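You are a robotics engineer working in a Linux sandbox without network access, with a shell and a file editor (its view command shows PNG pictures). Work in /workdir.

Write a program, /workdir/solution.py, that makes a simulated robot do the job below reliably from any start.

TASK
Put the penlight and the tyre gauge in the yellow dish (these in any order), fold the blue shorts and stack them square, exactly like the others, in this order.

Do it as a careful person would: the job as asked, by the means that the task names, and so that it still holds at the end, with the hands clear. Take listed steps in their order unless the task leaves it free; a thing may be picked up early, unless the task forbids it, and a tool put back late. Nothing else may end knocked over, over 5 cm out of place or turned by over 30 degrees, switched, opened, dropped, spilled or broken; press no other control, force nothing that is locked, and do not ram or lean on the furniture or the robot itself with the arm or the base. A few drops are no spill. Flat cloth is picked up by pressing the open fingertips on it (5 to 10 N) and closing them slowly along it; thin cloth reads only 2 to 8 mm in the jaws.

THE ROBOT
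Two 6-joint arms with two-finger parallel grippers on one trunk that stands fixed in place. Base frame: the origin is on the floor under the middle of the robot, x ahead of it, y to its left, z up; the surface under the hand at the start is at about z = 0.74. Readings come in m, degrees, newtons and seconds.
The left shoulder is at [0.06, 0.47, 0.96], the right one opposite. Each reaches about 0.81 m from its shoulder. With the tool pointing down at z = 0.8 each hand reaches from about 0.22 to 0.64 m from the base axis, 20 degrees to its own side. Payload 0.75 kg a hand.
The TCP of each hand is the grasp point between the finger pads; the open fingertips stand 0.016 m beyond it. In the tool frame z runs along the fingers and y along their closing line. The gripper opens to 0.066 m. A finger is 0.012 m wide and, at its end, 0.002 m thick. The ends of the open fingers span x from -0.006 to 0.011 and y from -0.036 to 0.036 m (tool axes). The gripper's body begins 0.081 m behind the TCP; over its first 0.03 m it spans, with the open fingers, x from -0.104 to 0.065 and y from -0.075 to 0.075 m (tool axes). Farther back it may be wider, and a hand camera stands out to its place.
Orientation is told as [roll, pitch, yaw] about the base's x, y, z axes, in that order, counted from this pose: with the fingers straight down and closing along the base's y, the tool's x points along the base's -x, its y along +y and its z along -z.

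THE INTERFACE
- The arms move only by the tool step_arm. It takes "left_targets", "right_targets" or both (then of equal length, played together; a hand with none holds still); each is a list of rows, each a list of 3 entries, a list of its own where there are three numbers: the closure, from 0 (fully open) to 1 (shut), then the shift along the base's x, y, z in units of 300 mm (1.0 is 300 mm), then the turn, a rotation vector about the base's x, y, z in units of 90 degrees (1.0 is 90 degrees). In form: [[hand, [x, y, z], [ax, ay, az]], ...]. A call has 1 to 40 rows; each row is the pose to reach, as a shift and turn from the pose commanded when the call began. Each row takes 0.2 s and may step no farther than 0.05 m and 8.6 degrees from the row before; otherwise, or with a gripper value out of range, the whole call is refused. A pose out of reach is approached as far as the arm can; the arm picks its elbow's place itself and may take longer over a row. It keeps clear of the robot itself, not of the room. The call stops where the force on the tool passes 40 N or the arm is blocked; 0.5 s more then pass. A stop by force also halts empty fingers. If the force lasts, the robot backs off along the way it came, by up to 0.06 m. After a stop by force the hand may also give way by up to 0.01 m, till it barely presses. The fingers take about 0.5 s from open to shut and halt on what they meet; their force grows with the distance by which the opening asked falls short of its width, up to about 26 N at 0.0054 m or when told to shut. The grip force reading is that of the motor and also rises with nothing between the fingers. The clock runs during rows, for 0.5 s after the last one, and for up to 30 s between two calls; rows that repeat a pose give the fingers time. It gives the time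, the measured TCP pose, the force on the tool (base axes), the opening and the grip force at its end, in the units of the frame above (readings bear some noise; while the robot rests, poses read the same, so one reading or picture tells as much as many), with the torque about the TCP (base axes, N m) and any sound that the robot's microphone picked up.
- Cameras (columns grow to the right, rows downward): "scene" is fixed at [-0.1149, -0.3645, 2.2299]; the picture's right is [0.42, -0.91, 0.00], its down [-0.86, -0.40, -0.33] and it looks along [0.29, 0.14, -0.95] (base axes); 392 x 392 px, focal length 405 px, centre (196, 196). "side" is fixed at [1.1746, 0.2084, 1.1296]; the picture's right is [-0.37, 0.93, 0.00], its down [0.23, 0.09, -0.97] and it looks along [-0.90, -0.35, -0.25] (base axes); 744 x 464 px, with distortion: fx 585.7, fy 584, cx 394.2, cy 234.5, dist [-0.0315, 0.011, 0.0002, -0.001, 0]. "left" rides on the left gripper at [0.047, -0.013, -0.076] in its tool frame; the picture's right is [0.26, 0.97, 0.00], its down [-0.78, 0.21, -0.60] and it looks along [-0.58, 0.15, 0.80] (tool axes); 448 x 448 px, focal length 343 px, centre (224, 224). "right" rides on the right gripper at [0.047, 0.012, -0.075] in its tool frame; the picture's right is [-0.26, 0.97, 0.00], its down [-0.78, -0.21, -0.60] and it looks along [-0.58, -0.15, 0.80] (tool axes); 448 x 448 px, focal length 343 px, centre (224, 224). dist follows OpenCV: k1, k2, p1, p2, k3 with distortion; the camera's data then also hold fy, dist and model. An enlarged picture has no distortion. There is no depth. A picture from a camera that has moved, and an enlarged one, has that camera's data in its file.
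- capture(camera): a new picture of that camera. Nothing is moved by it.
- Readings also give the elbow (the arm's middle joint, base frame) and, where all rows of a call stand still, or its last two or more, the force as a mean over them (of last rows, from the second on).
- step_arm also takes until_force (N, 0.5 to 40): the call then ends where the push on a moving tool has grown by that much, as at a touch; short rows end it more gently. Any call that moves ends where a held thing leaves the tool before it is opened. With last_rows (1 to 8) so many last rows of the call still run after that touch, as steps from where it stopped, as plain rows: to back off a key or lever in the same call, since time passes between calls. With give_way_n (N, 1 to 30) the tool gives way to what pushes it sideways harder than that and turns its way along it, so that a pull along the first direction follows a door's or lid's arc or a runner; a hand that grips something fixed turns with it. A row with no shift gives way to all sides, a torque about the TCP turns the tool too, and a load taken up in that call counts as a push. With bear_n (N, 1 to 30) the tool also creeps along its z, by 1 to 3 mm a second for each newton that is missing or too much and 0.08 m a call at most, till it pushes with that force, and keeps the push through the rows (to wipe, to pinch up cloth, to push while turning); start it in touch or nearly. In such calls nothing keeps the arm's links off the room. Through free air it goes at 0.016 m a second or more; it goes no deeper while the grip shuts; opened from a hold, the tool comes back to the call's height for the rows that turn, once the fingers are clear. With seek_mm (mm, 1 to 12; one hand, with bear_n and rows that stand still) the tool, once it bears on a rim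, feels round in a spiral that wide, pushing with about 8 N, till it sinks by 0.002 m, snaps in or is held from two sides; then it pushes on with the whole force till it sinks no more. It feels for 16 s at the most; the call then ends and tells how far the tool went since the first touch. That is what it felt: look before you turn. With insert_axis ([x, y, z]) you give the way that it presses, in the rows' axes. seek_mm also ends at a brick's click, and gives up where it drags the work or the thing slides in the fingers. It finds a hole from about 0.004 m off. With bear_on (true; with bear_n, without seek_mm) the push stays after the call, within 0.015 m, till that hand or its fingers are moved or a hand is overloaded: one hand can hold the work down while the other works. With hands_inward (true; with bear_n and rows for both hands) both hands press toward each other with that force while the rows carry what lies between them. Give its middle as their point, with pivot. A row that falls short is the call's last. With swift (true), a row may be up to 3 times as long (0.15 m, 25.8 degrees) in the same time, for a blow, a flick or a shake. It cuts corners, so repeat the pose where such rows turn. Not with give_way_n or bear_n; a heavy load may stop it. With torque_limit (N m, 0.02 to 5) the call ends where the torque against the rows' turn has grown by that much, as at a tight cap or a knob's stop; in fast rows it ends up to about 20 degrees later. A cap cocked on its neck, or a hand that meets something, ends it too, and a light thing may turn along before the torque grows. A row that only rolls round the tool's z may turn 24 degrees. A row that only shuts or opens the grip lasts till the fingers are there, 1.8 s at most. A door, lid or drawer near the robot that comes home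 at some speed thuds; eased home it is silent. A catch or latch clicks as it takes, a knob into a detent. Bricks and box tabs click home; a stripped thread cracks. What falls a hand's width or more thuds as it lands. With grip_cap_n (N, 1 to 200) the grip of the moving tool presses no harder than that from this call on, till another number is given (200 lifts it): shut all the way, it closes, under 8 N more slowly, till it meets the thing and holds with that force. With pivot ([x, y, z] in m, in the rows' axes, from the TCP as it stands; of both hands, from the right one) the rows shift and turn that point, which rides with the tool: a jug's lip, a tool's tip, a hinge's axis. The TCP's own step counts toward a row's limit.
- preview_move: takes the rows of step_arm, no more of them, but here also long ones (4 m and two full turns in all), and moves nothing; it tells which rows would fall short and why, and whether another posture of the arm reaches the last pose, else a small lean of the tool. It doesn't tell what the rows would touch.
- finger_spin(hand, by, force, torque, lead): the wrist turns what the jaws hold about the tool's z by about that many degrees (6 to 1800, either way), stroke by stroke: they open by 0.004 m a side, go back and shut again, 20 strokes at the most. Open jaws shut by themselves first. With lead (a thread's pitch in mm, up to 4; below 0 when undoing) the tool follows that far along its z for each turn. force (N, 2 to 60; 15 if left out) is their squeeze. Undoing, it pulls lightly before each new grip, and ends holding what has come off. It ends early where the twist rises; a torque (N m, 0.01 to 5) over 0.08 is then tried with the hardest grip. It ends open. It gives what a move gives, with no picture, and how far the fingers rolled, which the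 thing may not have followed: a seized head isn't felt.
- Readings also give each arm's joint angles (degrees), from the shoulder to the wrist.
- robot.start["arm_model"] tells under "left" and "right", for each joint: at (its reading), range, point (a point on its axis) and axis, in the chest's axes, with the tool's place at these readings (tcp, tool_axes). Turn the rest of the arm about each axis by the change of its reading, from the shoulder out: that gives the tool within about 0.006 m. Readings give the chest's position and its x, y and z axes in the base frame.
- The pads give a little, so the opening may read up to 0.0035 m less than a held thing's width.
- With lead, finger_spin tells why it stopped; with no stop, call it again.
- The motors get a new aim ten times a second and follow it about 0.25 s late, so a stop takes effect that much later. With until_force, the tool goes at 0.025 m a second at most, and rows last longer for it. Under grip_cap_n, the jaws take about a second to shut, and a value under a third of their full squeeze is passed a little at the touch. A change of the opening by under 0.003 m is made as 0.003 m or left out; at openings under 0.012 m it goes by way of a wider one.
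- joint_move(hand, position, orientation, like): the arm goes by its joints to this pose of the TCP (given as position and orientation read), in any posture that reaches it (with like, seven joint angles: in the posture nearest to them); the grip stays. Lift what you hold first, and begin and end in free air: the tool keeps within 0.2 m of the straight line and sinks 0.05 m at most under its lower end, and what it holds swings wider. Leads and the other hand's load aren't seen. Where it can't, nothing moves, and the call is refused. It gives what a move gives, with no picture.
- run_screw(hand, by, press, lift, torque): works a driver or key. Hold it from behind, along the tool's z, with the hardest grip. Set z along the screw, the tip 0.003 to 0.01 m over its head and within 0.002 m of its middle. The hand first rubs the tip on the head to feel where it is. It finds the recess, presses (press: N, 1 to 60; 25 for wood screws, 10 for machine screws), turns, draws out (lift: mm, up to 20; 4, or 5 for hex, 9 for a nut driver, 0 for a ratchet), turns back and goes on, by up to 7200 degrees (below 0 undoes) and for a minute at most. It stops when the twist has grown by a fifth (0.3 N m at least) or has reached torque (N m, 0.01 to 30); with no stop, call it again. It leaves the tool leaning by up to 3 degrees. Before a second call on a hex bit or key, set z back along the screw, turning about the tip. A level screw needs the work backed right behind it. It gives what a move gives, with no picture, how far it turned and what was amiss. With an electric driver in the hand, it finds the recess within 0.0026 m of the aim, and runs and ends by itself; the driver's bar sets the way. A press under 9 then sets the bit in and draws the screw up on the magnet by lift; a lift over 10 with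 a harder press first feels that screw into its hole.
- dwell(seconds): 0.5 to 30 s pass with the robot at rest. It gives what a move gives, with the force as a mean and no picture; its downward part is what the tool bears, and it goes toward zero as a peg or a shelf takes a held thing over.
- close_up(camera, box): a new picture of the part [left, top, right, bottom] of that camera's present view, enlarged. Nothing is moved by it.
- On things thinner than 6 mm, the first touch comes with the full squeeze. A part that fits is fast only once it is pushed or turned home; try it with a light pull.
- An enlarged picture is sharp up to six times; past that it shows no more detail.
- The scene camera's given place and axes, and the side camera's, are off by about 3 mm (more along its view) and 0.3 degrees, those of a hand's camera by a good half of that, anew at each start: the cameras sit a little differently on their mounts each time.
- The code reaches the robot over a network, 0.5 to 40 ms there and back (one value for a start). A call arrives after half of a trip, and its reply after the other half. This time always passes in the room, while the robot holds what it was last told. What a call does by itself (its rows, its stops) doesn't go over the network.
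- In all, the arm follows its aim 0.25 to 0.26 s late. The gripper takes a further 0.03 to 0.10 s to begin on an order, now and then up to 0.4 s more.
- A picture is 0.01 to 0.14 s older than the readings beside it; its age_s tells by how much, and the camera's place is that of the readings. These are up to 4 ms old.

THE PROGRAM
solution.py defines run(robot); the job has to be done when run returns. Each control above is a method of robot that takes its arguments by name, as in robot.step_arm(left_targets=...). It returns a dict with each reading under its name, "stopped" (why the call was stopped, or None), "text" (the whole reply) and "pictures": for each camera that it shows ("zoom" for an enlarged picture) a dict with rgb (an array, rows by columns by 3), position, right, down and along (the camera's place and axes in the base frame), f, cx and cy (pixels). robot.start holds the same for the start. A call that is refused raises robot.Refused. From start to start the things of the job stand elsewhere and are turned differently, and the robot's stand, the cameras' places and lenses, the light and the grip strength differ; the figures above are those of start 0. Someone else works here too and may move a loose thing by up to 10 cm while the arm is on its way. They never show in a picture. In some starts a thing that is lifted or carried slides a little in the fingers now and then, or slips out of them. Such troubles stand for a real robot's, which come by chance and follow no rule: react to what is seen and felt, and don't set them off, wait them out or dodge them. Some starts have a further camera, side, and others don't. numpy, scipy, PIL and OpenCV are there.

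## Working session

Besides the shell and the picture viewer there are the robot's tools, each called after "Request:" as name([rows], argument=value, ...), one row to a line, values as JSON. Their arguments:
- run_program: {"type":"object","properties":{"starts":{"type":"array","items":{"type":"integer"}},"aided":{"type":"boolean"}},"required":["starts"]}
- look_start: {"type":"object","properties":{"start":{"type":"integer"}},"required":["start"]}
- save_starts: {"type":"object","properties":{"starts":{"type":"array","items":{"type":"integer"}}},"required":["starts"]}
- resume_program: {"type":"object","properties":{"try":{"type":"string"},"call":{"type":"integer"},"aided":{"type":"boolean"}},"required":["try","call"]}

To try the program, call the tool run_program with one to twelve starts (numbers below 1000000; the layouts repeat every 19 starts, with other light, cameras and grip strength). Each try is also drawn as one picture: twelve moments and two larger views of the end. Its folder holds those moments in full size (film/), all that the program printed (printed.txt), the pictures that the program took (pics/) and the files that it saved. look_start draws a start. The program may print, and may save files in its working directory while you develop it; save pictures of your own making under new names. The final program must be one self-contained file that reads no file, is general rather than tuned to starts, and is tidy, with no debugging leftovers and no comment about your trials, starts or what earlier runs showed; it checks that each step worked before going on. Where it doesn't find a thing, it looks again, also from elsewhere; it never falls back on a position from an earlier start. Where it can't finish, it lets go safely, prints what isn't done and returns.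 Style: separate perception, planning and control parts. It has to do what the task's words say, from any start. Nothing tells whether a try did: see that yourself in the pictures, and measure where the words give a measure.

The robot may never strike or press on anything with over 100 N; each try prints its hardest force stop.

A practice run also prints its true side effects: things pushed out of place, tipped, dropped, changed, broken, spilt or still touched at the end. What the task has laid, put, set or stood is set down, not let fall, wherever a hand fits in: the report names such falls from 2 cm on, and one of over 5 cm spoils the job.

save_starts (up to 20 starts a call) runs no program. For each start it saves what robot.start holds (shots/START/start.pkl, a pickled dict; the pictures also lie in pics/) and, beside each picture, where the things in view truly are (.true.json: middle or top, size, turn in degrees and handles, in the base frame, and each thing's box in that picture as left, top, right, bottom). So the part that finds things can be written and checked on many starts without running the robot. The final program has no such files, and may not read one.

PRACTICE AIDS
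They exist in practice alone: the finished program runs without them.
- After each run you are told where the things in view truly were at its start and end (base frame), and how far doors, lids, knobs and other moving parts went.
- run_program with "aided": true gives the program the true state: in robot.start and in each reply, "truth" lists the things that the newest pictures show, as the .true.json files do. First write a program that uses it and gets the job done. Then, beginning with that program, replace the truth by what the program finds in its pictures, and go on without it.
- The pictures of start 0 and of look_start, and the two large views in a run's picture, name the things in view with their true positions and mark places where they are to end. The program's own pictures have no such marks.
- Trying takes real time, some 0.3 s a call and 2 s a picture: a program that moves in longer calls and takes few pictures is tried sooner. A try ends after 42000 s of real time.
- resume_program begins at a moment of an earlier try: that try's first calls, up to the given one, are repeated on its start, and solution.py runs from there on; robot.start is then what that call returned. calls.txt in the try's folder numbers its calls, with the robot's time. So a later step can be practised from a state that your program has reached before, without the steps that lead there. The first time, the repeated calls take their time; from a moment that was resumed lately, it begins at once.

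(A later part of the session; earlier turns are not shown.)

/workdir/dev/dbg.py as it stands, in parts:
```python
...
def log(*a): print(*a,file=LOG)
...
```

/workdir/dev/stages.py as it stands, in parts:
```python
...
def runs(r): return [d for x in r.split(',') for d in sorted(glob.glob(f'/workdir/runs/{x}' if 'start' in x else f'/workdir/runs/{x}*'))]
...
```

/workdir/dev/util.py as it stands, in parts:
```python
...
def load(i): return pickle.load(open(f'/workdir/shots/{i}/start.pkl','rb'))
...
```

View /workdir/view/a.png

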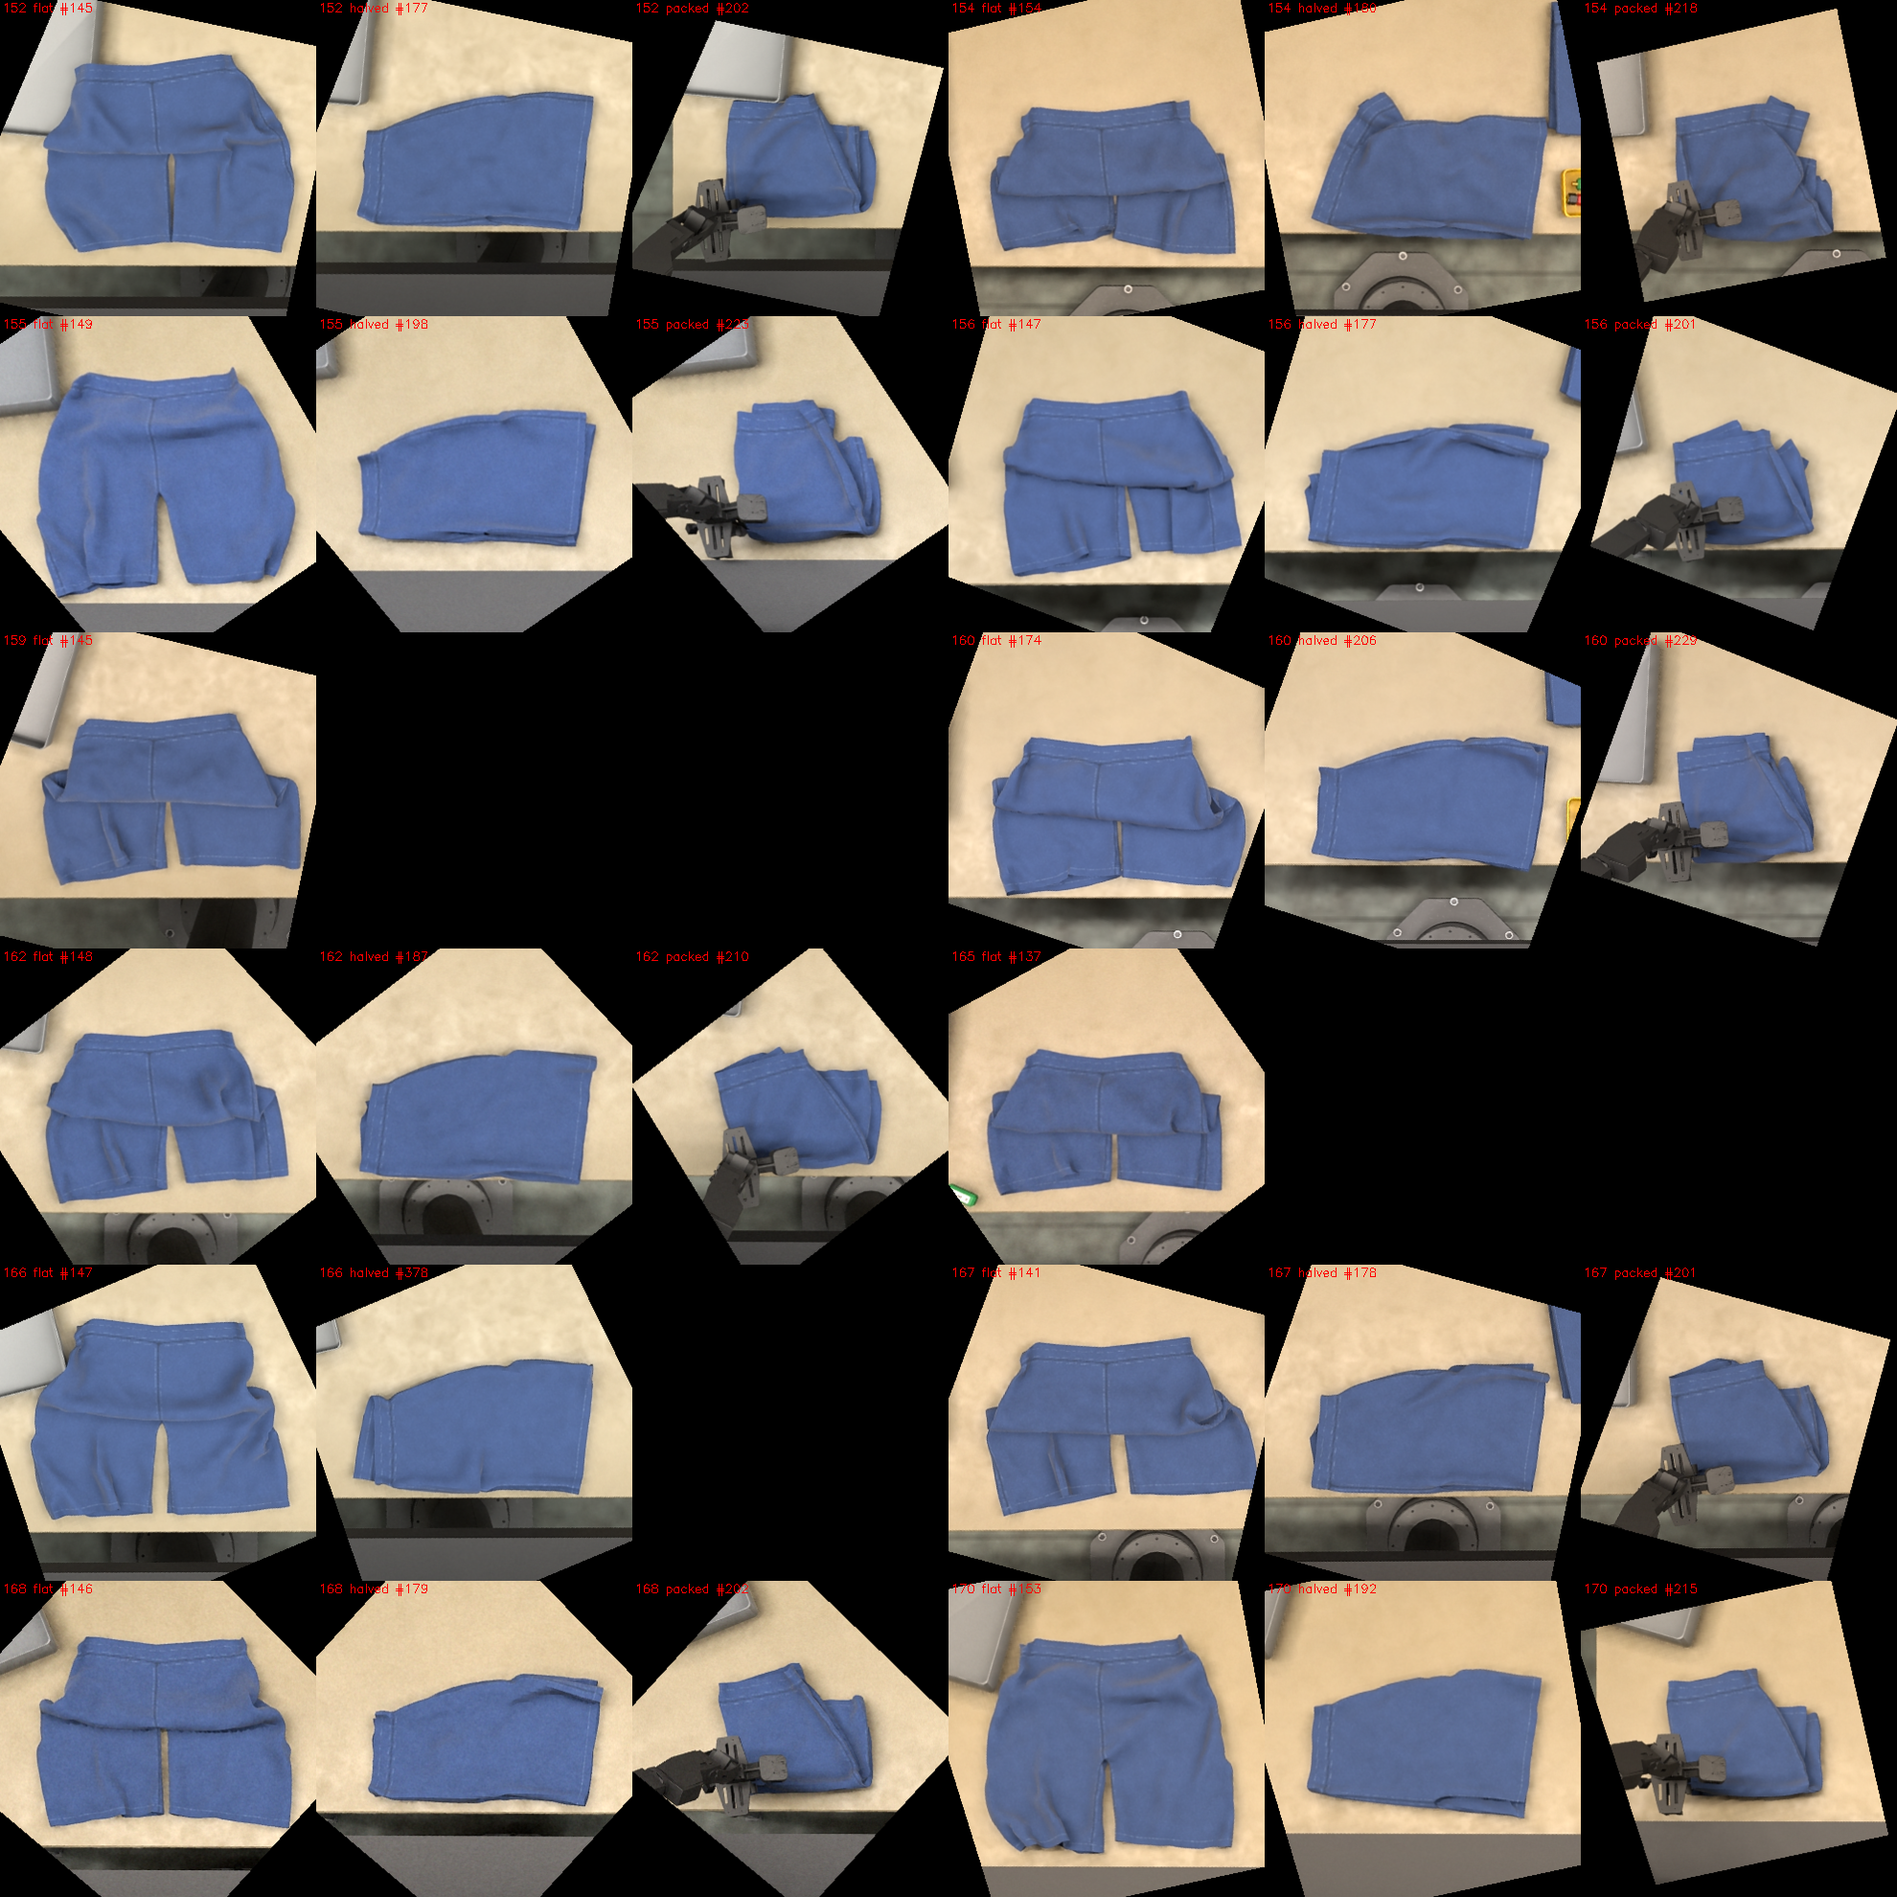

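```bash
cd /workdir && for d in runs/033_start*; do echo -n "$d: "; grep -E "pinch<take_centre_line" $d/log.txt | grep -oE " o[0-9.]+" | tr -d '\n'; echo -n "   lay:"; grep -E "lay<fold_across" $d/log.txt | head -2 | grep -oE "\| l \[[^]]*\]" | tr -d '\n'; echo; done; grep -n "cloth" runs/033_start159/log.txt | sed -n 1,200p | awk 'NR>=8 && NR<=16' | cut -c1-220; sed -n 1,80p dev/fake.py
```

```text
runs/033_start152:  o0.0048   lay:| l [0.697 0.124 1.064]| l [0.306 0.128 0.769]
runs/033_start154:  o0.0076   lay:| l [0.685 0.106 1.07 ]| l [0.384 0.114 0.767]
runs/033_start155:  o0.0041   lay:| l [0.697 0.123 1.064]| l [0.303 0.125 0.77 ]
runs/033_start156:  o0.0064   lay:| l [0.686 0.105 1.065]| l [0.342 0.109 0.769]
runs/033_start159:  o0.0027 o0.0025 o0.0023 o0.0023 o0.0036 o0.0034 o0.0038 o0.0034   lay:
runs/033_start160:  o0.0049   lay:| l [0.688 0.106 1.069]| l [0.39  0.11  0.771]
runs/033_start162:  o0.0053   lay:| l [0.69  0.119 1.065]| l [0.345 0.118 0.769]
runs/033_start165:  o0.0024 o0.0024 o0.0024 o0.0027 o0.0023   lay:
runs/033_start166:  o0.0047 o0.004   lay:| l [0.694 0.122 1.064]| l [0.3   0.122 0.769]
runs/033_start167:  o0.0044   lay:| l [0.691 0.111 1.063]| l [0.353 0.119 0.774]
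runs/033_start168:  o0.003 o0.0042   lay:| l [0.69  0.114 1.063]| l [0.308 0.114 0.772]
runs/033_start170:  o0.0055   lay:| l [0.698 0.127 1.065]| l [0.301 0.121 0.776]
227:#178 close_up scene cloth [[0.325, 0.345, 0.742], [0.317, 0.197, 0.743], [0.476, 0.29, 1.052], [0.464, 0.289, 1.001]] neck [0.487, 0.296, 0.872] open 0.17 top 1.213
231:#181 close_up scene cloth [[0.366, 0.167, 0.741], [0.304, 0.081, 0.747], [0.46, 0.298, 0.966], [0.447, 0.295, 0.916]] neck [0.461, 0.293, 0.786] open 0.2 top 1.13
246:#193 capture scene cloth [[0.4, 0.044, 0.742], [0.444, -0.215, 1.134], [0.463, 0.174, 0.987], [0.462, 0.216, 0.947]] neck [0.477, 0.125, 0.83] open 0.21 top 1.147
252:#199 close_up scene cloth [[0.309, -0.045, 0.743], [0.402, -0.274, 1.282], [0.455, -0.319, 0.835], [0.427, -0.216, 0.741]] neck [0.341, -0.326, 0.773] open 0.23 top 1.292
268:#212 capture scene cloth [[0.45, 0.331, 1.124], [0.441, -0.321, 1.147], [0.457, -0.11, 0.765], [0.453, 0.13, 0.772]] neck [0.437, -0.005, 0.789] open 0.2 top 1.15
276:#218 close_up scene cloth [[0.735, 0.26, 0.781], [0.716, -0.216, 0.777], [0.414, -0.162, 0.742], [0.409, 0.192, 0.76]] neck [0.4, -0.002, 0.741] open 0.69 top 0.79
300:#238 capture scene cloth [[0.497, 0.217, 0.824], [0.437, -0.209, 0.821], [0.477, -0.165, 1.276], [0.46, 0.18, 1.283]] neck [0.464, -0.012, 1.3] open 0.12 top 1.301
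305:#241 close_up scene cloth [[0.363, 0.316, 0.752], [0.373, -0.191, 0.759], [0.674, -0.08, 0.771], [0.66, 0.251, 0.786]] neck [0.676, 0.07, 0.799] open 0.6 top 0.803
311:#245 close_up scene cloth [[0.363, 0.316, 0.752], [0.373, -0.191, 0.759], [0.688, -0.077, 0.759], [0.693, 0.263, 0.756]] neck [0.719, 0.075, 0.746] open 0.65 top 0.777
# kinematic stand-in for the robot: checks that solution.py's rows are legal and reachable
import sys,copy,json,os
sys.path.insert(0,'/workdir/dev'); from util import load,truth,pic
os.makedirs('/tmp/fk',exist_ok=True); os.chdir('/tmp/fk')
exec(open('/workdir/solution.py').read())
class Fake:
    class Refused(Exception): pass
    def __init__(s,i):
        s.start=load(i); s.T=list({**truth(i,'side'),**truth(i)}.values()); s.start['truth']=s.T; s.r=dict(s.start); s.t=0
        s.c={h:(np.array(s.r[h+'_position']),Rotation.from_euler('xyz',s.r[h+'_orientation'],degrees=True).as_matrix()@DOWN) for h in HANDS}
    def step_arm(s,**k):
        c0=dict(s.c); n=len(k.get('left_targets') or k['right_targets']); assert n<=40; worst={}
        for i in range(n):
            for h in HANDS:
                if h+'_targets' not in k: continue
                g,d,w=k[h+'_targets'][i]; p=c0[h][0]+0.3*np.array(d); R=Rotation.from_rotvec(np.array(w)*np.pi/2).as_matrix()@c0[h][1]
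                assert np.linalg.norm(p-s.c[h][0])<0.0501 and angle_between(R,s.c[h][1])<8.6
                s.c[h]=(p,R); worst[h]=min(worst.get(h,99),float(posture(h,p,R).slack))
                s.r[h+'_opening']=max(0.005,0.066*(1-g)); s.r[h+'_grip_force']=25.; s.r[h+'_position']=p; s.r[h+'_orientation']=Rotation.from_matrix(R@DOWN).as_euler('xyz',degrees=True); s.r[h+'_contact_force']=[0,-10*SIDE[h],12]
            worst['gap']=min(worst.get('gap',99),1000*float(clearance(s.c['left'][0],s.c['left'][1][None],s.c['right'][0],s.c['right'][1][None])[0,0]))
        s.t+=0.2*n+0.5; bad={a:round(b) for a,b in worst.items() if b<0}
        return {**s.r,'clock':s.t,'stopped':None,'text':f'BAD {bad}' if bad else 'clock'}
    def capture(s,camera): return {'pictures':s.start['pictures'],'truth':s.T}
    def close_up(s,**k): return {'pictures':{'zoom':s.start['pictures']['scene']},'truth':s.T}
    def put(s,A,B,C,D,N):
        t=next(t for t in s.T if t['name']=='blue shorts'); t['own_corners']=[list(x) for x in (A,B,C,D)]; t['neck']=list(N)
    def parked(s):
        for h in HANDS: s.c[h]=(np.array([0.24,0.45*SIDE[h],1.0]),tool_axes(0.)); s.r[h+'_position']=s.c[h][0]; s.r[h+'_orientation']=[0,0,0]; s.start[h+'_position']=s.c[h][0]
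        return s
```

```bash
cd /workdir && for d in runs/033_start*; do echo "== $d"; grep -E "^(STAGE|SETBACK)|^#" $d/log.txt | awk '/^#/{if(match($0,/\[[0-9.]+ rt[0-9]+\]/)) t=substr($0,RSTART+1,RLENGTH-2); next} {printf "%s(%s) ", ($1=="SETBACK"? "!!":$2), t}' | sed 's/\.[0-9] rt/\//g'; echo; done
```

```text
== runs/033_start152
room(105/83) corner(123/190) hung(165/672) lay(165/672) flat(176/842) line(221/1209) halved(238/1397) packed(285/2309) fetched(325/3357) stacked(359/4258) square(365/4272) !!(365/4272) off(365/4272) corner(422/5582) chain(422/5582) legs(518/6670) trail(518/6670) hung(562/6998) lay(562/6998) 
== runs/033_start154
room(105/79) corner(132/149) hung(186/846) lay(186/846) flat(199/965) line(241/1254) halved(258/1424) packed(322/2877) !!(328/3036) corner(328/3036) chain(328/3036) !!(524/6656) corner(524/6656) chain(524/6656) 
== runs/033_start155
room(108/85) corner(127/220) hung(172/744) lay(172/744) flat(182/866) line(246/1378) halved(262/1555) packed(308/2553) fetched(364/4114) stacked(406/5290) square(411/5301) push(411/5301) pushed(480/5509) end(498/5524) 
== runs/033_start156
room(105/79) corner(119/135) hung(168/758) lay(168/758) flat(180/906) line(226/1235) halved(242/1401) packed(291/2416) !!(298/2589) corner(298/2589) chain(298/2589) !!(502/6317) corner(502/6317) chain(502/6317) 
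== runs/033_start159
room(108/85) corner(126/209) hung(165/635) lay(165/635) flat(177/793) !!(221/1109) corner(221/1109) chain(221/1109) legs(293/1903) trail(293/1903) hung(336/2580) lay(336/2580) flat(349/2819) !!(393/3497) corner(393/3497) chain(393/3497) !!(605/6743) corner(605/6743) chain(605/6743) 
== runs/033_start160
room(106/89) corner(134/158) hung(204/963) lay(204/963) flat(216/1068) line(270/1477) halved(286/1768) packed(329/2653) !!(336/2833) corner(336/2833) chain(336/2833) !!(532/6454) corner(532/6454) chain(532/6454) 
== runs/033_start162
room(110/87) corner(128/232) hung(167/651) lay(167/651) flat(178/798) line(231/1220) halved(247/1406) packed(292/2212) !!(298/2381) corner(298/2381) chain(298/2381) !!(500/6173) corner(500/6173) chain(500/6173) 
== runs/033_start165
!!(72/51) !!(116/81) room(119/83) corner(149/138) hung(186/566) lay(186/566) flat(197/698) !!(247/1147) corner(247/1147) chain(247/1147) !!(465/4361) corner(465/4361) chain(465/4361) !!(513/5102) corner(513/5102) chain(513/5102) !!(561/5783) corner(561/5783) chain(561/5783) legs(618/6404) trail(618/6404) hung(661/6716) lay(661/6716) flat(673/6825) 
== runs/033_start166
room(106/96) corner(125/231) hung(165/794) lay(165/794) flat(177/937) !!(217/1203) corner(217/1203) chain(225/1274) legs(404/3960) trail(404/3960) !!(419/4164) corner(419/4164) chain(419/4164) legs(475/4999) trail(475/4999) hung(517/5548) lay(517/5548) flat(528/5721) line(579/6352) halved(594/6517) 
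== runs/033_start167
room(105/80) corner(121/129) hung(157/547) lay(157/547) flat(169/671) line(222/1129) halved(240/1315) packed(285/2053) fetched(325/3093) stacked(359/4053) back(365/4066) packed(405/5205) !!(411/5377) off(411/5377) corner(436/6083) chain(436/6083) 
== runs/033_start168
room(107/84) corner(125/243) hung(162/650) lay(162/650) flat(174/799) line(224/1176) halved(241/1362) packed(285/2138) fetched(324/3336) stacked(361/4412) square(366/4419) !!(366/4419) off(366/4419) corner(414/5587) chain(414/5587) 
== runs/033_start170
room(107/85) corner(140/333) hung(176/717) lay(176/717) flat(186/848) line(240/1234) halved(256/1401) packed(301/2173) fetched(325/2751) stacked(357/3639) square(363/3643) !!(363/3643) off(363/3643) corner(413/4992) chain(413/4992) 
```

```bash
cd /workdir && grep -nE "lay_in|carry|refind|pick_up" runs/033_start154/log.txt | head -20 | cut -c1-200; echo; grep -nE "lay_in|refind|pick_up|find_thing" runs/032_start151/log.txt | head -30 | cut -c1-200; ls runs/033_start154; cat dev/t_dish2.py
```

```text
16:#11 [9.8 rt8] hover<pick_up | l [0.444 0.447 0.822] e[-1  3  6] F[1 0 1] o0.0519 g0 y80 t1
19:#13 [10.6 rt9] lower<pick_up | l [0.456 0.462 0.786] e[-6 -1  2] F[-3  1  0] o0.0519 g0 y80 t1
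20:#14 [11.3 rt9] lower<pick_up | l [0.463 0.466 0.789] e[-4 -1  0] F[-3 -1  1] o0.0519 g0 y80 t1
21:#15 [12.4 rt10] lower<pick_up | l [0.464 0.466 0.764] e[-1 -1  4] F[1 0 2] o0.0519 g0 y80 t1
22:#16 [13.1 rt10] lower<pick_up | l [0.461 0.466 0.759] e[0 0 4] F[1 1 1] o0.0519 g0 y80 t1
23:#17 [13.8 rt11] lower<pick_up | l [0.461 0.466 0.758] e[0 0 6] F[-2  0 10] o0.0523 g0 y80 t1
24:#18 [14.6 rt11] lower<pick_up | l [0.461 0.466 0.758] e[0 0 3] F[-2  1  9] o0.0521 g0 y80 t1
25:#19 [16.0 rt12] shut<pick_up | l [0.46  0.467 0.757] e[-1  0  2] F[1 0 9] o0.0231 g20 y80 t1
26:#20 [17.1 rt13] pick_up<put_in_dish | l [0.452 0.467 0.79 ] e[ -9   0 -15] F[ 0 -1 -2] o0.0231 g20 y81 t3
40:#31 [38.3 rt28] hover<pick_up | r [ 0.362 -0.048  0.829] e[ 0 -4 13] F[-1 -1  0] o0.0521 g0 y90 t2
43:#33 [39.1 rt29] lower<pick_up | r [ 0.371 -0.03   0.788] e[-3 -8 10] F[-2 -5  1] o0.0521 g0 y90 t2
44:#34 [39.8 rt30] lower<pick_up | r [ 0.375 -0.024  0.789] e[-2 -5  8] F[-3 -5  2] o0.0521 g0 y90 t2
45:#35 [40.5 rt30] lower<pick_up | r [ 0.375 -0.025  0.788] e[-2 -3  6] F[2 2 1] o0.0521 g0 y90 t2
46:#36 [41.6 rt31] lower<pick_up | r [ 0.375 -0.024  0.768] e[-2  0 12] F[0 0 1] o0.0521 g0 y90 t2
47:#37 [42.3 rt31] lower<pick_up | r [ 0.373 -0.028  0.761] e[-3 -1 11] F[1 1 0] o0.0521 g0 y90 t2
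48:#38 [43.0 rt31] lower<pick_up | r [ 0.374 -0.028  0.758] e[-3 -3 14] F[-6 -7  8] o0.0514 g0 y90 t2
49:#39 [43.8 rt32] lower<pick_up | r [ 0.374 -0.028  0.758] e[-3 -3 11] F[-5 -6  5] o0.0514 g0 y90 t2
50:#40 [44.7 rt33] shut<pick_up | r [ 0.375 -0.029  0.758] e[-2 -3 10] F[-4 -3  2] o0.0237 g20 y90 t2
51:#41 [45.8 rt34] pick_up<put_in_dish | r [ 0.371 -0.034  0.78 ] e[ -6  -9 -17] F[ 1  1 -3] o0.0237 g20 y90 t4
52:#42 [49.1 rt37] lay_in<put_in_dish | r [ 0.387 -0.363  0.848] e[-3  1  4] F[ 1 -1  0] o0.0 g15 y90 t5

11:   = find_thing penlight Box(F([0.252 0.128] -23.6) 0.066x0.027)
13:   = find_thing dish Box(F([ 0.274 -0.624] -90.0) 0.150x0.102)
15:   = find_thing tyre gauge Box(F([0.24  0.358] 60.3) 0.073x0.030)
16:#11 [9.9 rt8] hover<pick_up | l [0.229 0.14  0.825] e[0 2 9] F[1 0 1] o0.0524 g0 y-24 t1
18:   = find_thing penlight Box(F([0.247 0.126] -19.7) 0.066x0.025)
19:#13 [10.6 rt9] lower<pick_up | l [0.241 0.131 0.788] e[-5  7  6] F[-2  3  1] o0.0524 g0 y-24 t0
20:#14 [11.3 rt10] lower<pick_up | l [0.248 0.124 0.79 ] e[-4  4  5] F[-2  4  1] o0.0524 g0 y-24 t0
21:#15 [12.1 rt10] lower<pick_up | l [0.248 0.124 0.79 ] e[-2  1  4] F[0 0 0] o0.0524 g0 y-24 t0
22:#16 [13.2 rt11] lower<pick_up | l [0.248 0.124 0.765] e[-1 -1  8] F[ 1 -2  2] o0.0524 g0 y-24 t1
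23:#17 [13.9 rt11] lower<pick_up | l [0.247 0.126 0.759] e[ 0 -2  9] F[ 0 -1  7] o0.0524 g0 y-24 t1
24:#18 [14.6 rt12] lower<pick_up | l [0.247 0.126 0.759] e[ 0 -2  6] F[ 2 -3  7] o0.0524 g0 y-24 t1
25:#19 [16.1 rt13] shut<pick_up | l [0.246 0.128 0.759] e[-1  0  5] F[ 0 -3  6] o0.0228 g29 y-24 t1
26:#20 [17.2 rt14] pick_up<put_in_dish | l [0.242 0.136 0.794] e[ -5   8 -10] F[-1  1 -4] o0.0228 g29 y-24 t2
37:   = find_thing penlight Box(F([ 0.279 -0.018] -90.0) 0.066x0.026)
39:   = find_thing dish Box(F([ 0.274 -0.624] -90.0) 0.150x0.102)
41:   = find_thing tyre gauge Box(F([0.24  0.358] 60.9) 0.072x0.030)
42:#33 [36.5 rt28] hover<pick_up | r [ 0.277 -0.048  0.825] e[-2 -5  9] F[ 0 -2  1] o0.0522 g0 y90 t2
44:   = find_thing penlight Box(F([ 0.28  -0.009] 82.7) 0.072x0.025)
45:#35 [37.4 rt29] lower<pick_up | r [ 0.28  -0.009  0.786] e[-2 -6  4] F[-3 -6  0] o0.0522 g0 y90 t2
46:#36 [38.1 rt30] lower<pick_up | r [ 0.28  -0.01   0.786] e[-2 -7 -1] F[-2 -5  1] o0.0522 g0 y90 t2
47:#37 [38.8 rt30] lower<pick_up | r [ 0.279 -0.009  0.789] e[-3 -7 -3] F[-2 -4 -1] o0.0522 g0 y90 t2
48:#38 [40.0 rt31] lower<pick_up | r [ 0.28  -0.006  0.77 ] e[-3 -4  6] F[-1 -2  1] o0.0522 g0 y90 t2
49:#39 [40.7 rt31] lower<pick_up | r [ 0.281 -0.005  0.767] e[-2  0  9] F[1 1 2] o0.0522 g0 y90 t1
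50:#40 [41.4 rt32] lower<pick_up | r [ 0.279 -0.01   0.759] e[-2 -1  8] F[0 1 1] o0.0522 g0 y90 t1
51:#41 [42.1 rt32] lower<pick_up | r [ 0.279 -0.01   0.758] e[-3 -1 10] F[-1 -2  7] o0.0522 g0 y90 t1
52:#42 [42.8 rt33] lower<pick_up | r [ 0.279 -0.01   0.758] e[-3 -1  7] F[-2 -3  5] o0.052 g0 y90 t1
53:#43 [43.7 rt34] shut<pick_up | r [ 0.28  -0.01   0.758] e[-2 -2  7] F[-3 -4  2] o0.0228 g29 y90 t1
54:#44 [44.9 rt35] pick_up<put_in_dish | r [ 0.276 -0.019  0.783] e[ -6 -11 -19] F[-1 -1 -2] o0.0228 g29 y90 t4
55:#45 [50.6 rt40] lay_in<put_in_dish | r [ 0.254 -0.621  0.81 ] e[-3  5  9] F[-2  2  1] o0.0226 g29 y-90 t4
57:   = refind_dish F([ 0.259 -0.708] -84.0)
calls.txt
film
film.png
log.txt
pics
printed.txt
solution.py
exec(open('/workdir/dev/stages.py').read().split("if __name__")[0])
ims=[]
for d in runs(sys.argv[1]):
    for q in [q for q in pics_of(d) if q['cam']=='right' and 'refind_dish' in q['next']][:int(sys.argv[2])]:
        p=pic(q['file']); im=p['rgb'].copy(); ch=np.moveaxis(cv2.GaussianBlur(im.astype(np.float32),(0,0),1),-1,0); m=COLOURS['yellow'](*ch)
        im[m^ndimage.binary_erosion(m,iterations=2)]=(255,0,255); im=cv2.resize(im,(250,250),interpolation=cv2.INTER_AREA); cv2.putText(im,d.split('start')[1]+q['next'][16:50],(2,12),0,0.42,(255,0,0),1); ims.append(im)
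save(grid(ims,6),'a')
```

```bash
cd /workdir && for d in runs/033_start* runs/032_start*; do echo -n "$d: "; grep -E "pinch<pinch_or_leave" $d/log.txt | grep -oE "\| [lr] | o[0-9.]+" | tr -d '\n|' | cut -c1-90; echo -n "      hung:"; grep -E "lay<lay_flat" $d/log.txt | head -1 | grep -oE " o[0-9.]+" | tr -d '\n'; grep -E "span 0.38" $d/log.txt | head -2| tr -d '\n'; echo; done
```

```text
runs/033_start152:  l  o0.0017 r  o0.0042 r  o0.009 l  o0.0025 l  o0.0031 r  o0.007
      hung: o0.0017 o0.0042   = span 0.38 0.343   = span 0.38 0.333
runs/033_start154:  l  o0.0029 r  o0.0044
      hung: o0.0027 o0.0044   = span 0.38 0.33
runs/033_start155:  l  o0.0025 r  o0.0029
      hung: o0.0025 o0.0029   = span 0.38 0.335
runs/033_start156:  l  o0.0024 r  o0.0048
      hung: o0.0022 o0.0048   = span 0.38 0.333
runs/033_start159:  l  o0.0023 r  o0.0034 r  o0.0027 l  o0.0032 l  o0.0029 r  o0.0047 r  o0.0031 l  o0.0049 r
      hung: o0.0022 o0.0034   = span 0.38 0.332   = span 0.38 0.353
runs/033_start160:  l  o0.0021 r  o0.0039 r  o0.0026
      hung: o0.0021 o0.0026   = span 0.38 0.386   = span 0.38 0.344
runs/033_start162:  l  o0.0026 r  o0.0039
      hung: o0.0026 o0.0037   = span 0.38 0.316
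runs/033_start165:  l  o0.0027 r  o0.0039 r  o0.0035 l  o0.0034 r  o0.0022 l  o0.0057 l  o0.0039 r  o0.0081
      hung: o0.0027 o0.0039   = span 0.38 0.328   = span 0.38 0.316
runs/033_start166:  l  o0.0043 r  o0.0028 r  o0.0034 l  o0.0047 r  o0.0037 l  o0.0034 r  o0.0031 r  o0.005 l 
      hung: o0.004 o0.0028   = span 0.38 0.335   = span 0.38 0.342
runs/033_start167:  l  o0.0042 r  o0.0023
      hung: o0.004 o0.0021   = span 0.38 0.336
runs/033_start168:  l  o0.0022 r  o0.0026 r  o0.0083 l  o0.0035 r  o0.003
      hung: o0.0022 o0.0026   = span 0.38 0.342
runs/033_start170:  l  o0.0022 r  o0.0026 r  o0.0031 l  o0.0035 r  o0.0026 l  o0.0053
      hung: o0.002 o0.0026   = span 0.38 0.33
runs/032_start133:       hung: o0.0032 o0.0022
runs/032_start134:       hung: o0.0022 o0.0038
runs/032_start135:       hung: o0.0025 o0.0029
runs/032_start137:       hung: o0.0007 o0.0035
runs/032_start138:       hung: o0.0027 o0.0027
runs/032_start140:       hung: o0.0025 o0.0032
runs/032_start141:       hung: o0.002 o0.0046
runs/032_start142:       hung: o0.0018 o0.0025
runs/032_start144:       hung: o0.0028 o0.0034
runs/032_start145:       hung: o0.0027 o0.0036
runs/032_start146:       hung: o0.0022 o0.0029
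runs/032_start151:       hung:
```

```bash
cd /workdir && python3 dev/t_pack3.py 032 >/dev/null; cat > dev/t_cd.py <<'EOF'
exec(open('/workdir/dev/t_shear.py').read().split("for d in runs")[0])
for d in runs(sys.argv[1]):
    L=open(d+'/log.txt').read().split('\n')
    for key in ('measure_strip','measure_pack'):
        for i in [i for i,l in enumerate(L) if key in l][:1]:
            c=[c for c in map(cloth,L[:i]) if c is not None][-1]
            print(d[-3:],key,'C',c[2],'D',c[3],'C-D',np.rint((c[2]-c[3])*1000),'B-A',np.rint((c[1]-c[0])*1000))
EOF
python3 dev/t_cd.py 032,033 | sort -k2,2 -s
```

```text
134 measure_pack C [0.507 0.209 0.773] D [0.493 0.25  0.75 ] C-D [ 14. -41.  23.] B-A [ -7. -23. -14.]
138 measure_pack C [0.508 0.147 0.775] D [0.508 0.195 0.745] C-D [  0. -48.  30.] B-A [-27. -16.  -1.]
140 measure_pack C [0.541 0.233 0.786] D [0.579 0.214 0.764] C-D [-38.  19.  22.] B-A [-46.  27.  -1.]
142 measure_pack C [0.506 0.157 0.783] D [0.512 0.165 0.751] C-D [-6. -8. 32.] B-A [-27. -34.  -7.]
144 measure_pack C [0.489 0.206 0.777] D [0.497 0.162 0.748] C-D [-8. 44. 29.] B-A [-36. -37.  -5.]
145 measure_pack C [0.527 0.168 0.777] D [0.534 0.195 0.752] C-D [ -7. -27.  25.] B-A [-36. -28.  -4.]
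152 measure_pack C [0.516 0.167 0.766] D [0.514 0.196 0.755] C-D [  2. -29.  11.] B-A [-23.   0. -19.]
154 measure_pack C [0.597 0.179 0.761] D [0.562 0.21  0.748] C-D [ 35. -31.  13.] B-A [-50. -21.  -8.]
155 measure_pack C [0.496 0.178 0.786] D [0.501 0.136 0.743] C-D [-5. 42. 43.] B-A [-48. -17. -10.]
156 measure_pack C [0.521 0.182 0.771] D [0.545 0.244 0.76 ] C-D [-24. -62.  11.] B-A [-29. -23. -27.]
160 measure_pack C [0.583 0.225 0.786] D [0.592 0.19  0.749] C-D [-9. 35. 37.] B-A [-54.  -7.  -9.]
162 measure_pack C [0.549 0.201 0.757] D [0.55  0.255 0.756] C-D [ -1. -54.   1.] B-A [-36.  -1. -12.]
167 measure_pack C [0.562 0.175 0.755] D [0.554 0.242 0.752] C-D [  8. -67.   3.] B-A [-17.   4. -28.]
168 measure_pack C [0.508 0.23  0.79 ] D [0.535 0.225 0.758] C-D [-27.   5.  32.] B-A [-53.  20. -13.]
170 measure_pack C [0.499 0.186 0.768] D [0.501 0.218 0.751] C-D [ -2. -32.  17.] B-A [-16. -35.   6.]
134 measure_strip C [0.455 0.207 0.765] D [0.392 0.207 0.754] C-D [63.  0. 11.] B-A [28. -1.  7.]
138 measure_strip C [0.459 0.21  0.763] D [0.402 0.21  0.751] C-D [57.  0. 12.] B-A [18.  2. 13.]
140 measure_strip C [0.448 0.202 0.786] D [0.458 0.228 0.761] C-D [-10. -26.  25.] B-A [-40. -10.   1.]
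141 measure_strip C [0.524 0.249 0.757] D [0.427 0.223 0.754] C-D [97. 26.  3.] B-A [166.  64.   9.]
142 measure_strip C [0.446 0.212 0.764] D [0.419 0.214 0.752] C-D [27. -2. 12.] B-A [35. -8. 14.]
144 measure_strip C [0.406 0.223 0.773] D [0.43  0.212 0.77 ] C-D [-24.  11.   3.] B-A [41.  9. 11.]
145 measure_strip C [0.448 0.214 0.772] D [0.407 0.217 0.759] C-D [41. -3. 13.] B-A [21.  1.  8.]
152 measure_strip C [0.444 0.222 0.756] D [0.394 0.228 0.755] C-D [50. -6.  1.] B-A [ 14. -14.  11.]
154 measure_strip C [0.54  0.161 0.756] D [0.512 0.148 0.748] C-D [28. 13.  8.] B-A [ 19. -36.  11.]
155 measure_strip C [0.422 0.233 0.773] D [0.438 0.22  0.751] C-D [-16.  13.  22.] B-A [20. 19. 10.]
156 measure_strip C [0.486 0.211 0.76 ] D [0.424 0.238 0.762] C-D [ 62. -27.  -2.] B-A [-50. -26.   6.]
160 measure_strip C [0.529 0.212 0.782] D [0.504 0.215 0.753] C-D [25. -3. 29.] B-A [-16.  11.  29.]
162 measure_strip C [0.483 0.214 0.752] D [0.434 0.224 0.757] C-D [ 49. -10.  -5.] B-A [  0. -13.  26.]
166 measure_strip C [0.442 0.209 0.764] D [0.414 0.215 0.746] C-D [28. -6. 18.] B-A [ 3. 13. 11.]
167 measure_strip C [0.496 0.212 0.75 ] D [0.421 0.22  0.751] C-D [75. -8. -1.] B-A [-15. -30.  14.]
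168 measure_strip C [0.432 0.206 0.774] D [0.419 0.218 0.756] C-D [ 13. -12.  18.] B-A [-33.  -8.  21.]
170 measure_strip C [0.449 0.22  0.761] D [0.408 0.224 0.754] C-D [41. -4.  7.] B-A [43. -9. 13.]
```

```bash
cd /workdir && python3 - <<'EOF'
import json,glob
for f in ['shots/0/pics/000_scene.true.json']+glob.glob('shots/3/pics/*scene.true.json'):
    try: T=json.load(open(f))
    except Exception as e: print(e); continue
    T=T if isinstance(T,list) else T.get('things',T)
    for t in T:
        if 'short' in t['name']: print(t)
EOF
cat runs/033_start155/printed.txt | tail -30 | cut -c1-700; ls runs/033_start155/film
```

```text
{'name': 'blue shorts', 'centre': [0.521, 0.103, 0.777], 'corners': [[0.416, 0.16, 0.745], [0.444, 0.012, 0.777], [0.669, 0.062, 0.746], [0.646, 0.181, 0.747]], 'top_z': 0.859, 'own_corners': [[0.509, 0.058, 0.745], [0.639, 0.064, 0.745], [0.64, 0.168, 0.75], [0.493, 0.197, 0.746]], 'lies_open': 0.18, 'neck': [0.597, 0.122, 0.745], 'box': [130, 100, 184, 154]}
{'name': 'blue shorts', 'centre': [0.49, 0.247, 0.777], 'corners': [[0.376, 0.281, 0.745], [0.434, 0.142, 0.777], [0.644, 0.237, 0.746], [0.597, 0.349, 0.747]], 'top_z': 0.859, 'own_corners': [[0.488, 0.2, 0.745], [0.614, 0.232, 0.745], [0.594, 0.335, 0.75], [0.444, 0.333, 0.746]], 'lies_open': 0.18, 'neck': [0.561, 0.28, 0.745], 'box': [262, 213, 323, 277]}
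00_0s.png
01_5s.png
02_40s.png
03_67s.png
04_92s.png
05_121s.png
06_164s.png
07_204s.png
08_256s.png
09_320s.png
10_443s.png
11_499s.png
```

View /workdir/view/a.png

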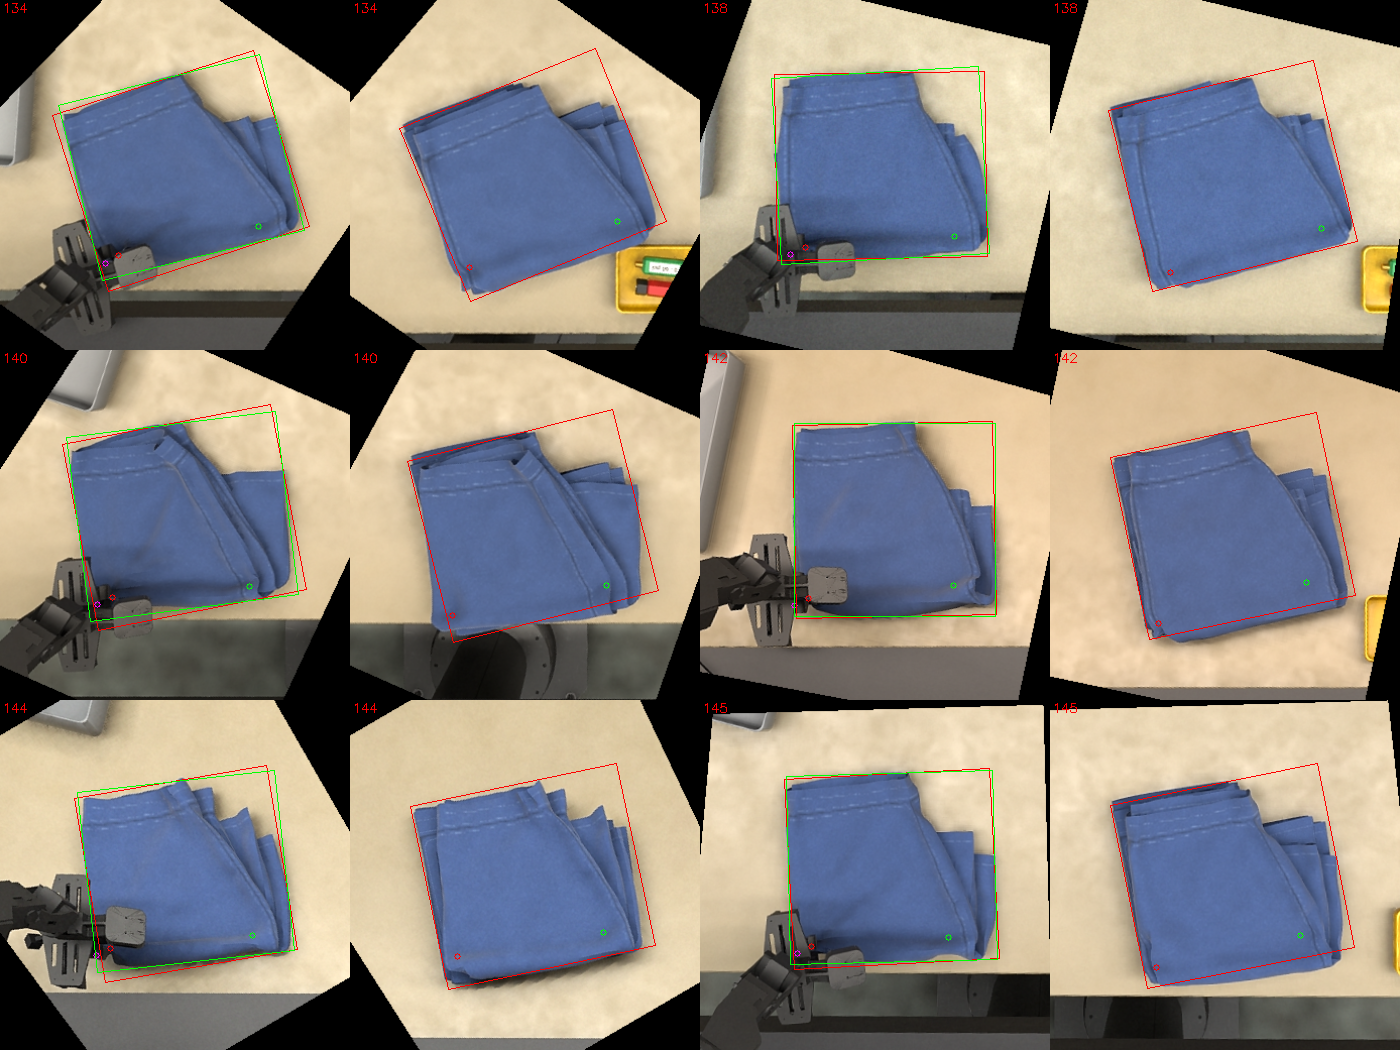

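```bash
cd /workdir && python3 - <<'EOF'
import json,glob
T=json.load(open('shots/0/pics/000_scene.true.json'))
T=T if isinstance(T,list) else T.get('things',T)
for t in T: print(t)
EOF
ls runs/033_start155/pics | tail -5; cat runs/033_start155/pics/$(ls runs/033_start155/pics | grep true | tail -1) 2>/dev/null | head -c 2500
```

```text
{'name': 'penlight', 'centre': [0.282, 0.1, 0.751], 'size': [0.08, 0.025, 0.022], 'yaw': -90.0, 'tilt': 0, 'foot_top_z': [0.74, 0.762], 'box': [120, 176, 141, 189]}
{'name': 'yellow dish inside', 'top': [0.32, -0.67, 0.744], 'size': [0.134, 0.084], 'yaw': -90.0}
{'name': 'tyre gauge', 'centre': [0.343, 0.278, 0.749], 'size': [0.077, 0.026, 0.018], 'yaw': -22.0, 'tilt': 0, 'foot_top_z': [0.74, 0.758], 'box': [89, 145, 106, 160]}
{'name': 'blue shorts', 'centre': [0.521, 0.103, 0.777], 'corners': [[0.416, 0.16, 0.745], [0.444, 0.012, 0.777], [0.669, 0.062, 0.746], [0.646, 0.181, 0.747]], 'top_z': 0.859, 'own_corners': [[0.509, 0.058, 0.745], [0.639, 0.064, 0.745], [0.64, 0.168, 0.75], [0.493, 0.197, 0.746]], 'lies_open': 0.18, 'neck': [0.597, 0.122, 0.745], 'box': [130, 100, 184, 154]}
{'name': 'grey laundry tray', 'centre': [0.542, 0.109, 0.762], 'size': [0.3, 0.23, 0.045], 'yaw': -1.0, 'tilt': 0, 'foot_top_z': [0.74, 0.785], 'box': [115, 84, 199, 169]}
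373_zoom.png
374_zoom.json
374_zoom.png
375_zoom.json
375_zoom.png
```

```bash
cd /workdir && python3 - <<'EOF'
import json,glob
seen=set()
for f in sorted(glob.glob('shots/*/pics/000_*.true.json')):
    T=json.load(open(f))
    T=T if isinstance(T,list) else T.get('things',T)
    for t in T:
        if t['name'] not in seen: seen.add(t['name']); print(f,t)
EOF
cat runs/033_start155/printed.txt | head; python3 - <<'EOF'
from PIL import Image
im=Image.open('/workdir/runs/033_start155/film.png'); print(im.size)
EOF
```

```text
shots/0/pics/000_left.true.json {'name': 'penlight', 'centre': [0.282, 0.1, 0.751], 'size': [0.08, 0.025, 0.022], 'yaw': -90.0, 'tilt': 0, 'foot_top_z': [0.74, 0.762]}
shots/0/pics/000_left.true.json {'name': 'yellow dish inside', 'top': [0.32, -0.67, 0.744], 'size': [0.134, 0.084], 'yaw': -90.0}
shots/0/pics/000_left.true.json {'name': 'tyre gauge', 'centre': [0.343, 0.278, 0.749], 'size': [0.077, 0.026, 0.018], 'yaw': -22.0, 'tilt': 0, 'foot_top_z': [0.74, 0.758], 'box': [290, 0, 363, 77]}
shots/0/pics/000_left.true.json {'name': 'blue shorts', 'centre': [0.521, 0.103, 0.777], 'corners': [[0.416, 0.16, 0.745], [0.444, 0.012, 0.777], [0.669, 0.062, 0.746], [0.646, 0.181, 0.747]], 'top_z': 0.859, 'own_corners': [[0.509, 0.058, 0.745], [0.639, 0.064, 0.745], [0.64, 0.168, 0.75], [0.493, 0.197, 0.746]], 'lies_open': 0.18, 'neck': [0.597, 0.122, 0.745], 'box': [8, 71, 216, 270]}
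shots/0/pics/000_left.true.json {'name': 'grey laundry tray', 'centre': [0.542, 0.109, 0.762], 'size': [0.3, 0.23, 0.045], 'yaw': -1.0, 'tilt': 0, 'foot_top_z': [0.74, 0.785], 'box': [0, 15, 252, 308]}
shots/1/pics/000_left.true.json {'name': 'yellow dish', 'centre': [0.27, -0.32, 0.752], 'size': [0.15, 0.1, 0.025], 'yaw': -90.0, 'tilt': 0, 'foot_top_z': [0.74, 0.765]}
shots/1/pics/000_left.true.json {'name': 'folded blue shorts', 'centre': [0.534, -0.274, 0.764], 'size': [0.317, 0.278, 0.016], 'yaw': -92.0, 'tilt': 0, 'foot_top_z': [0.756, 0.772]}
(1280, 1000)
```

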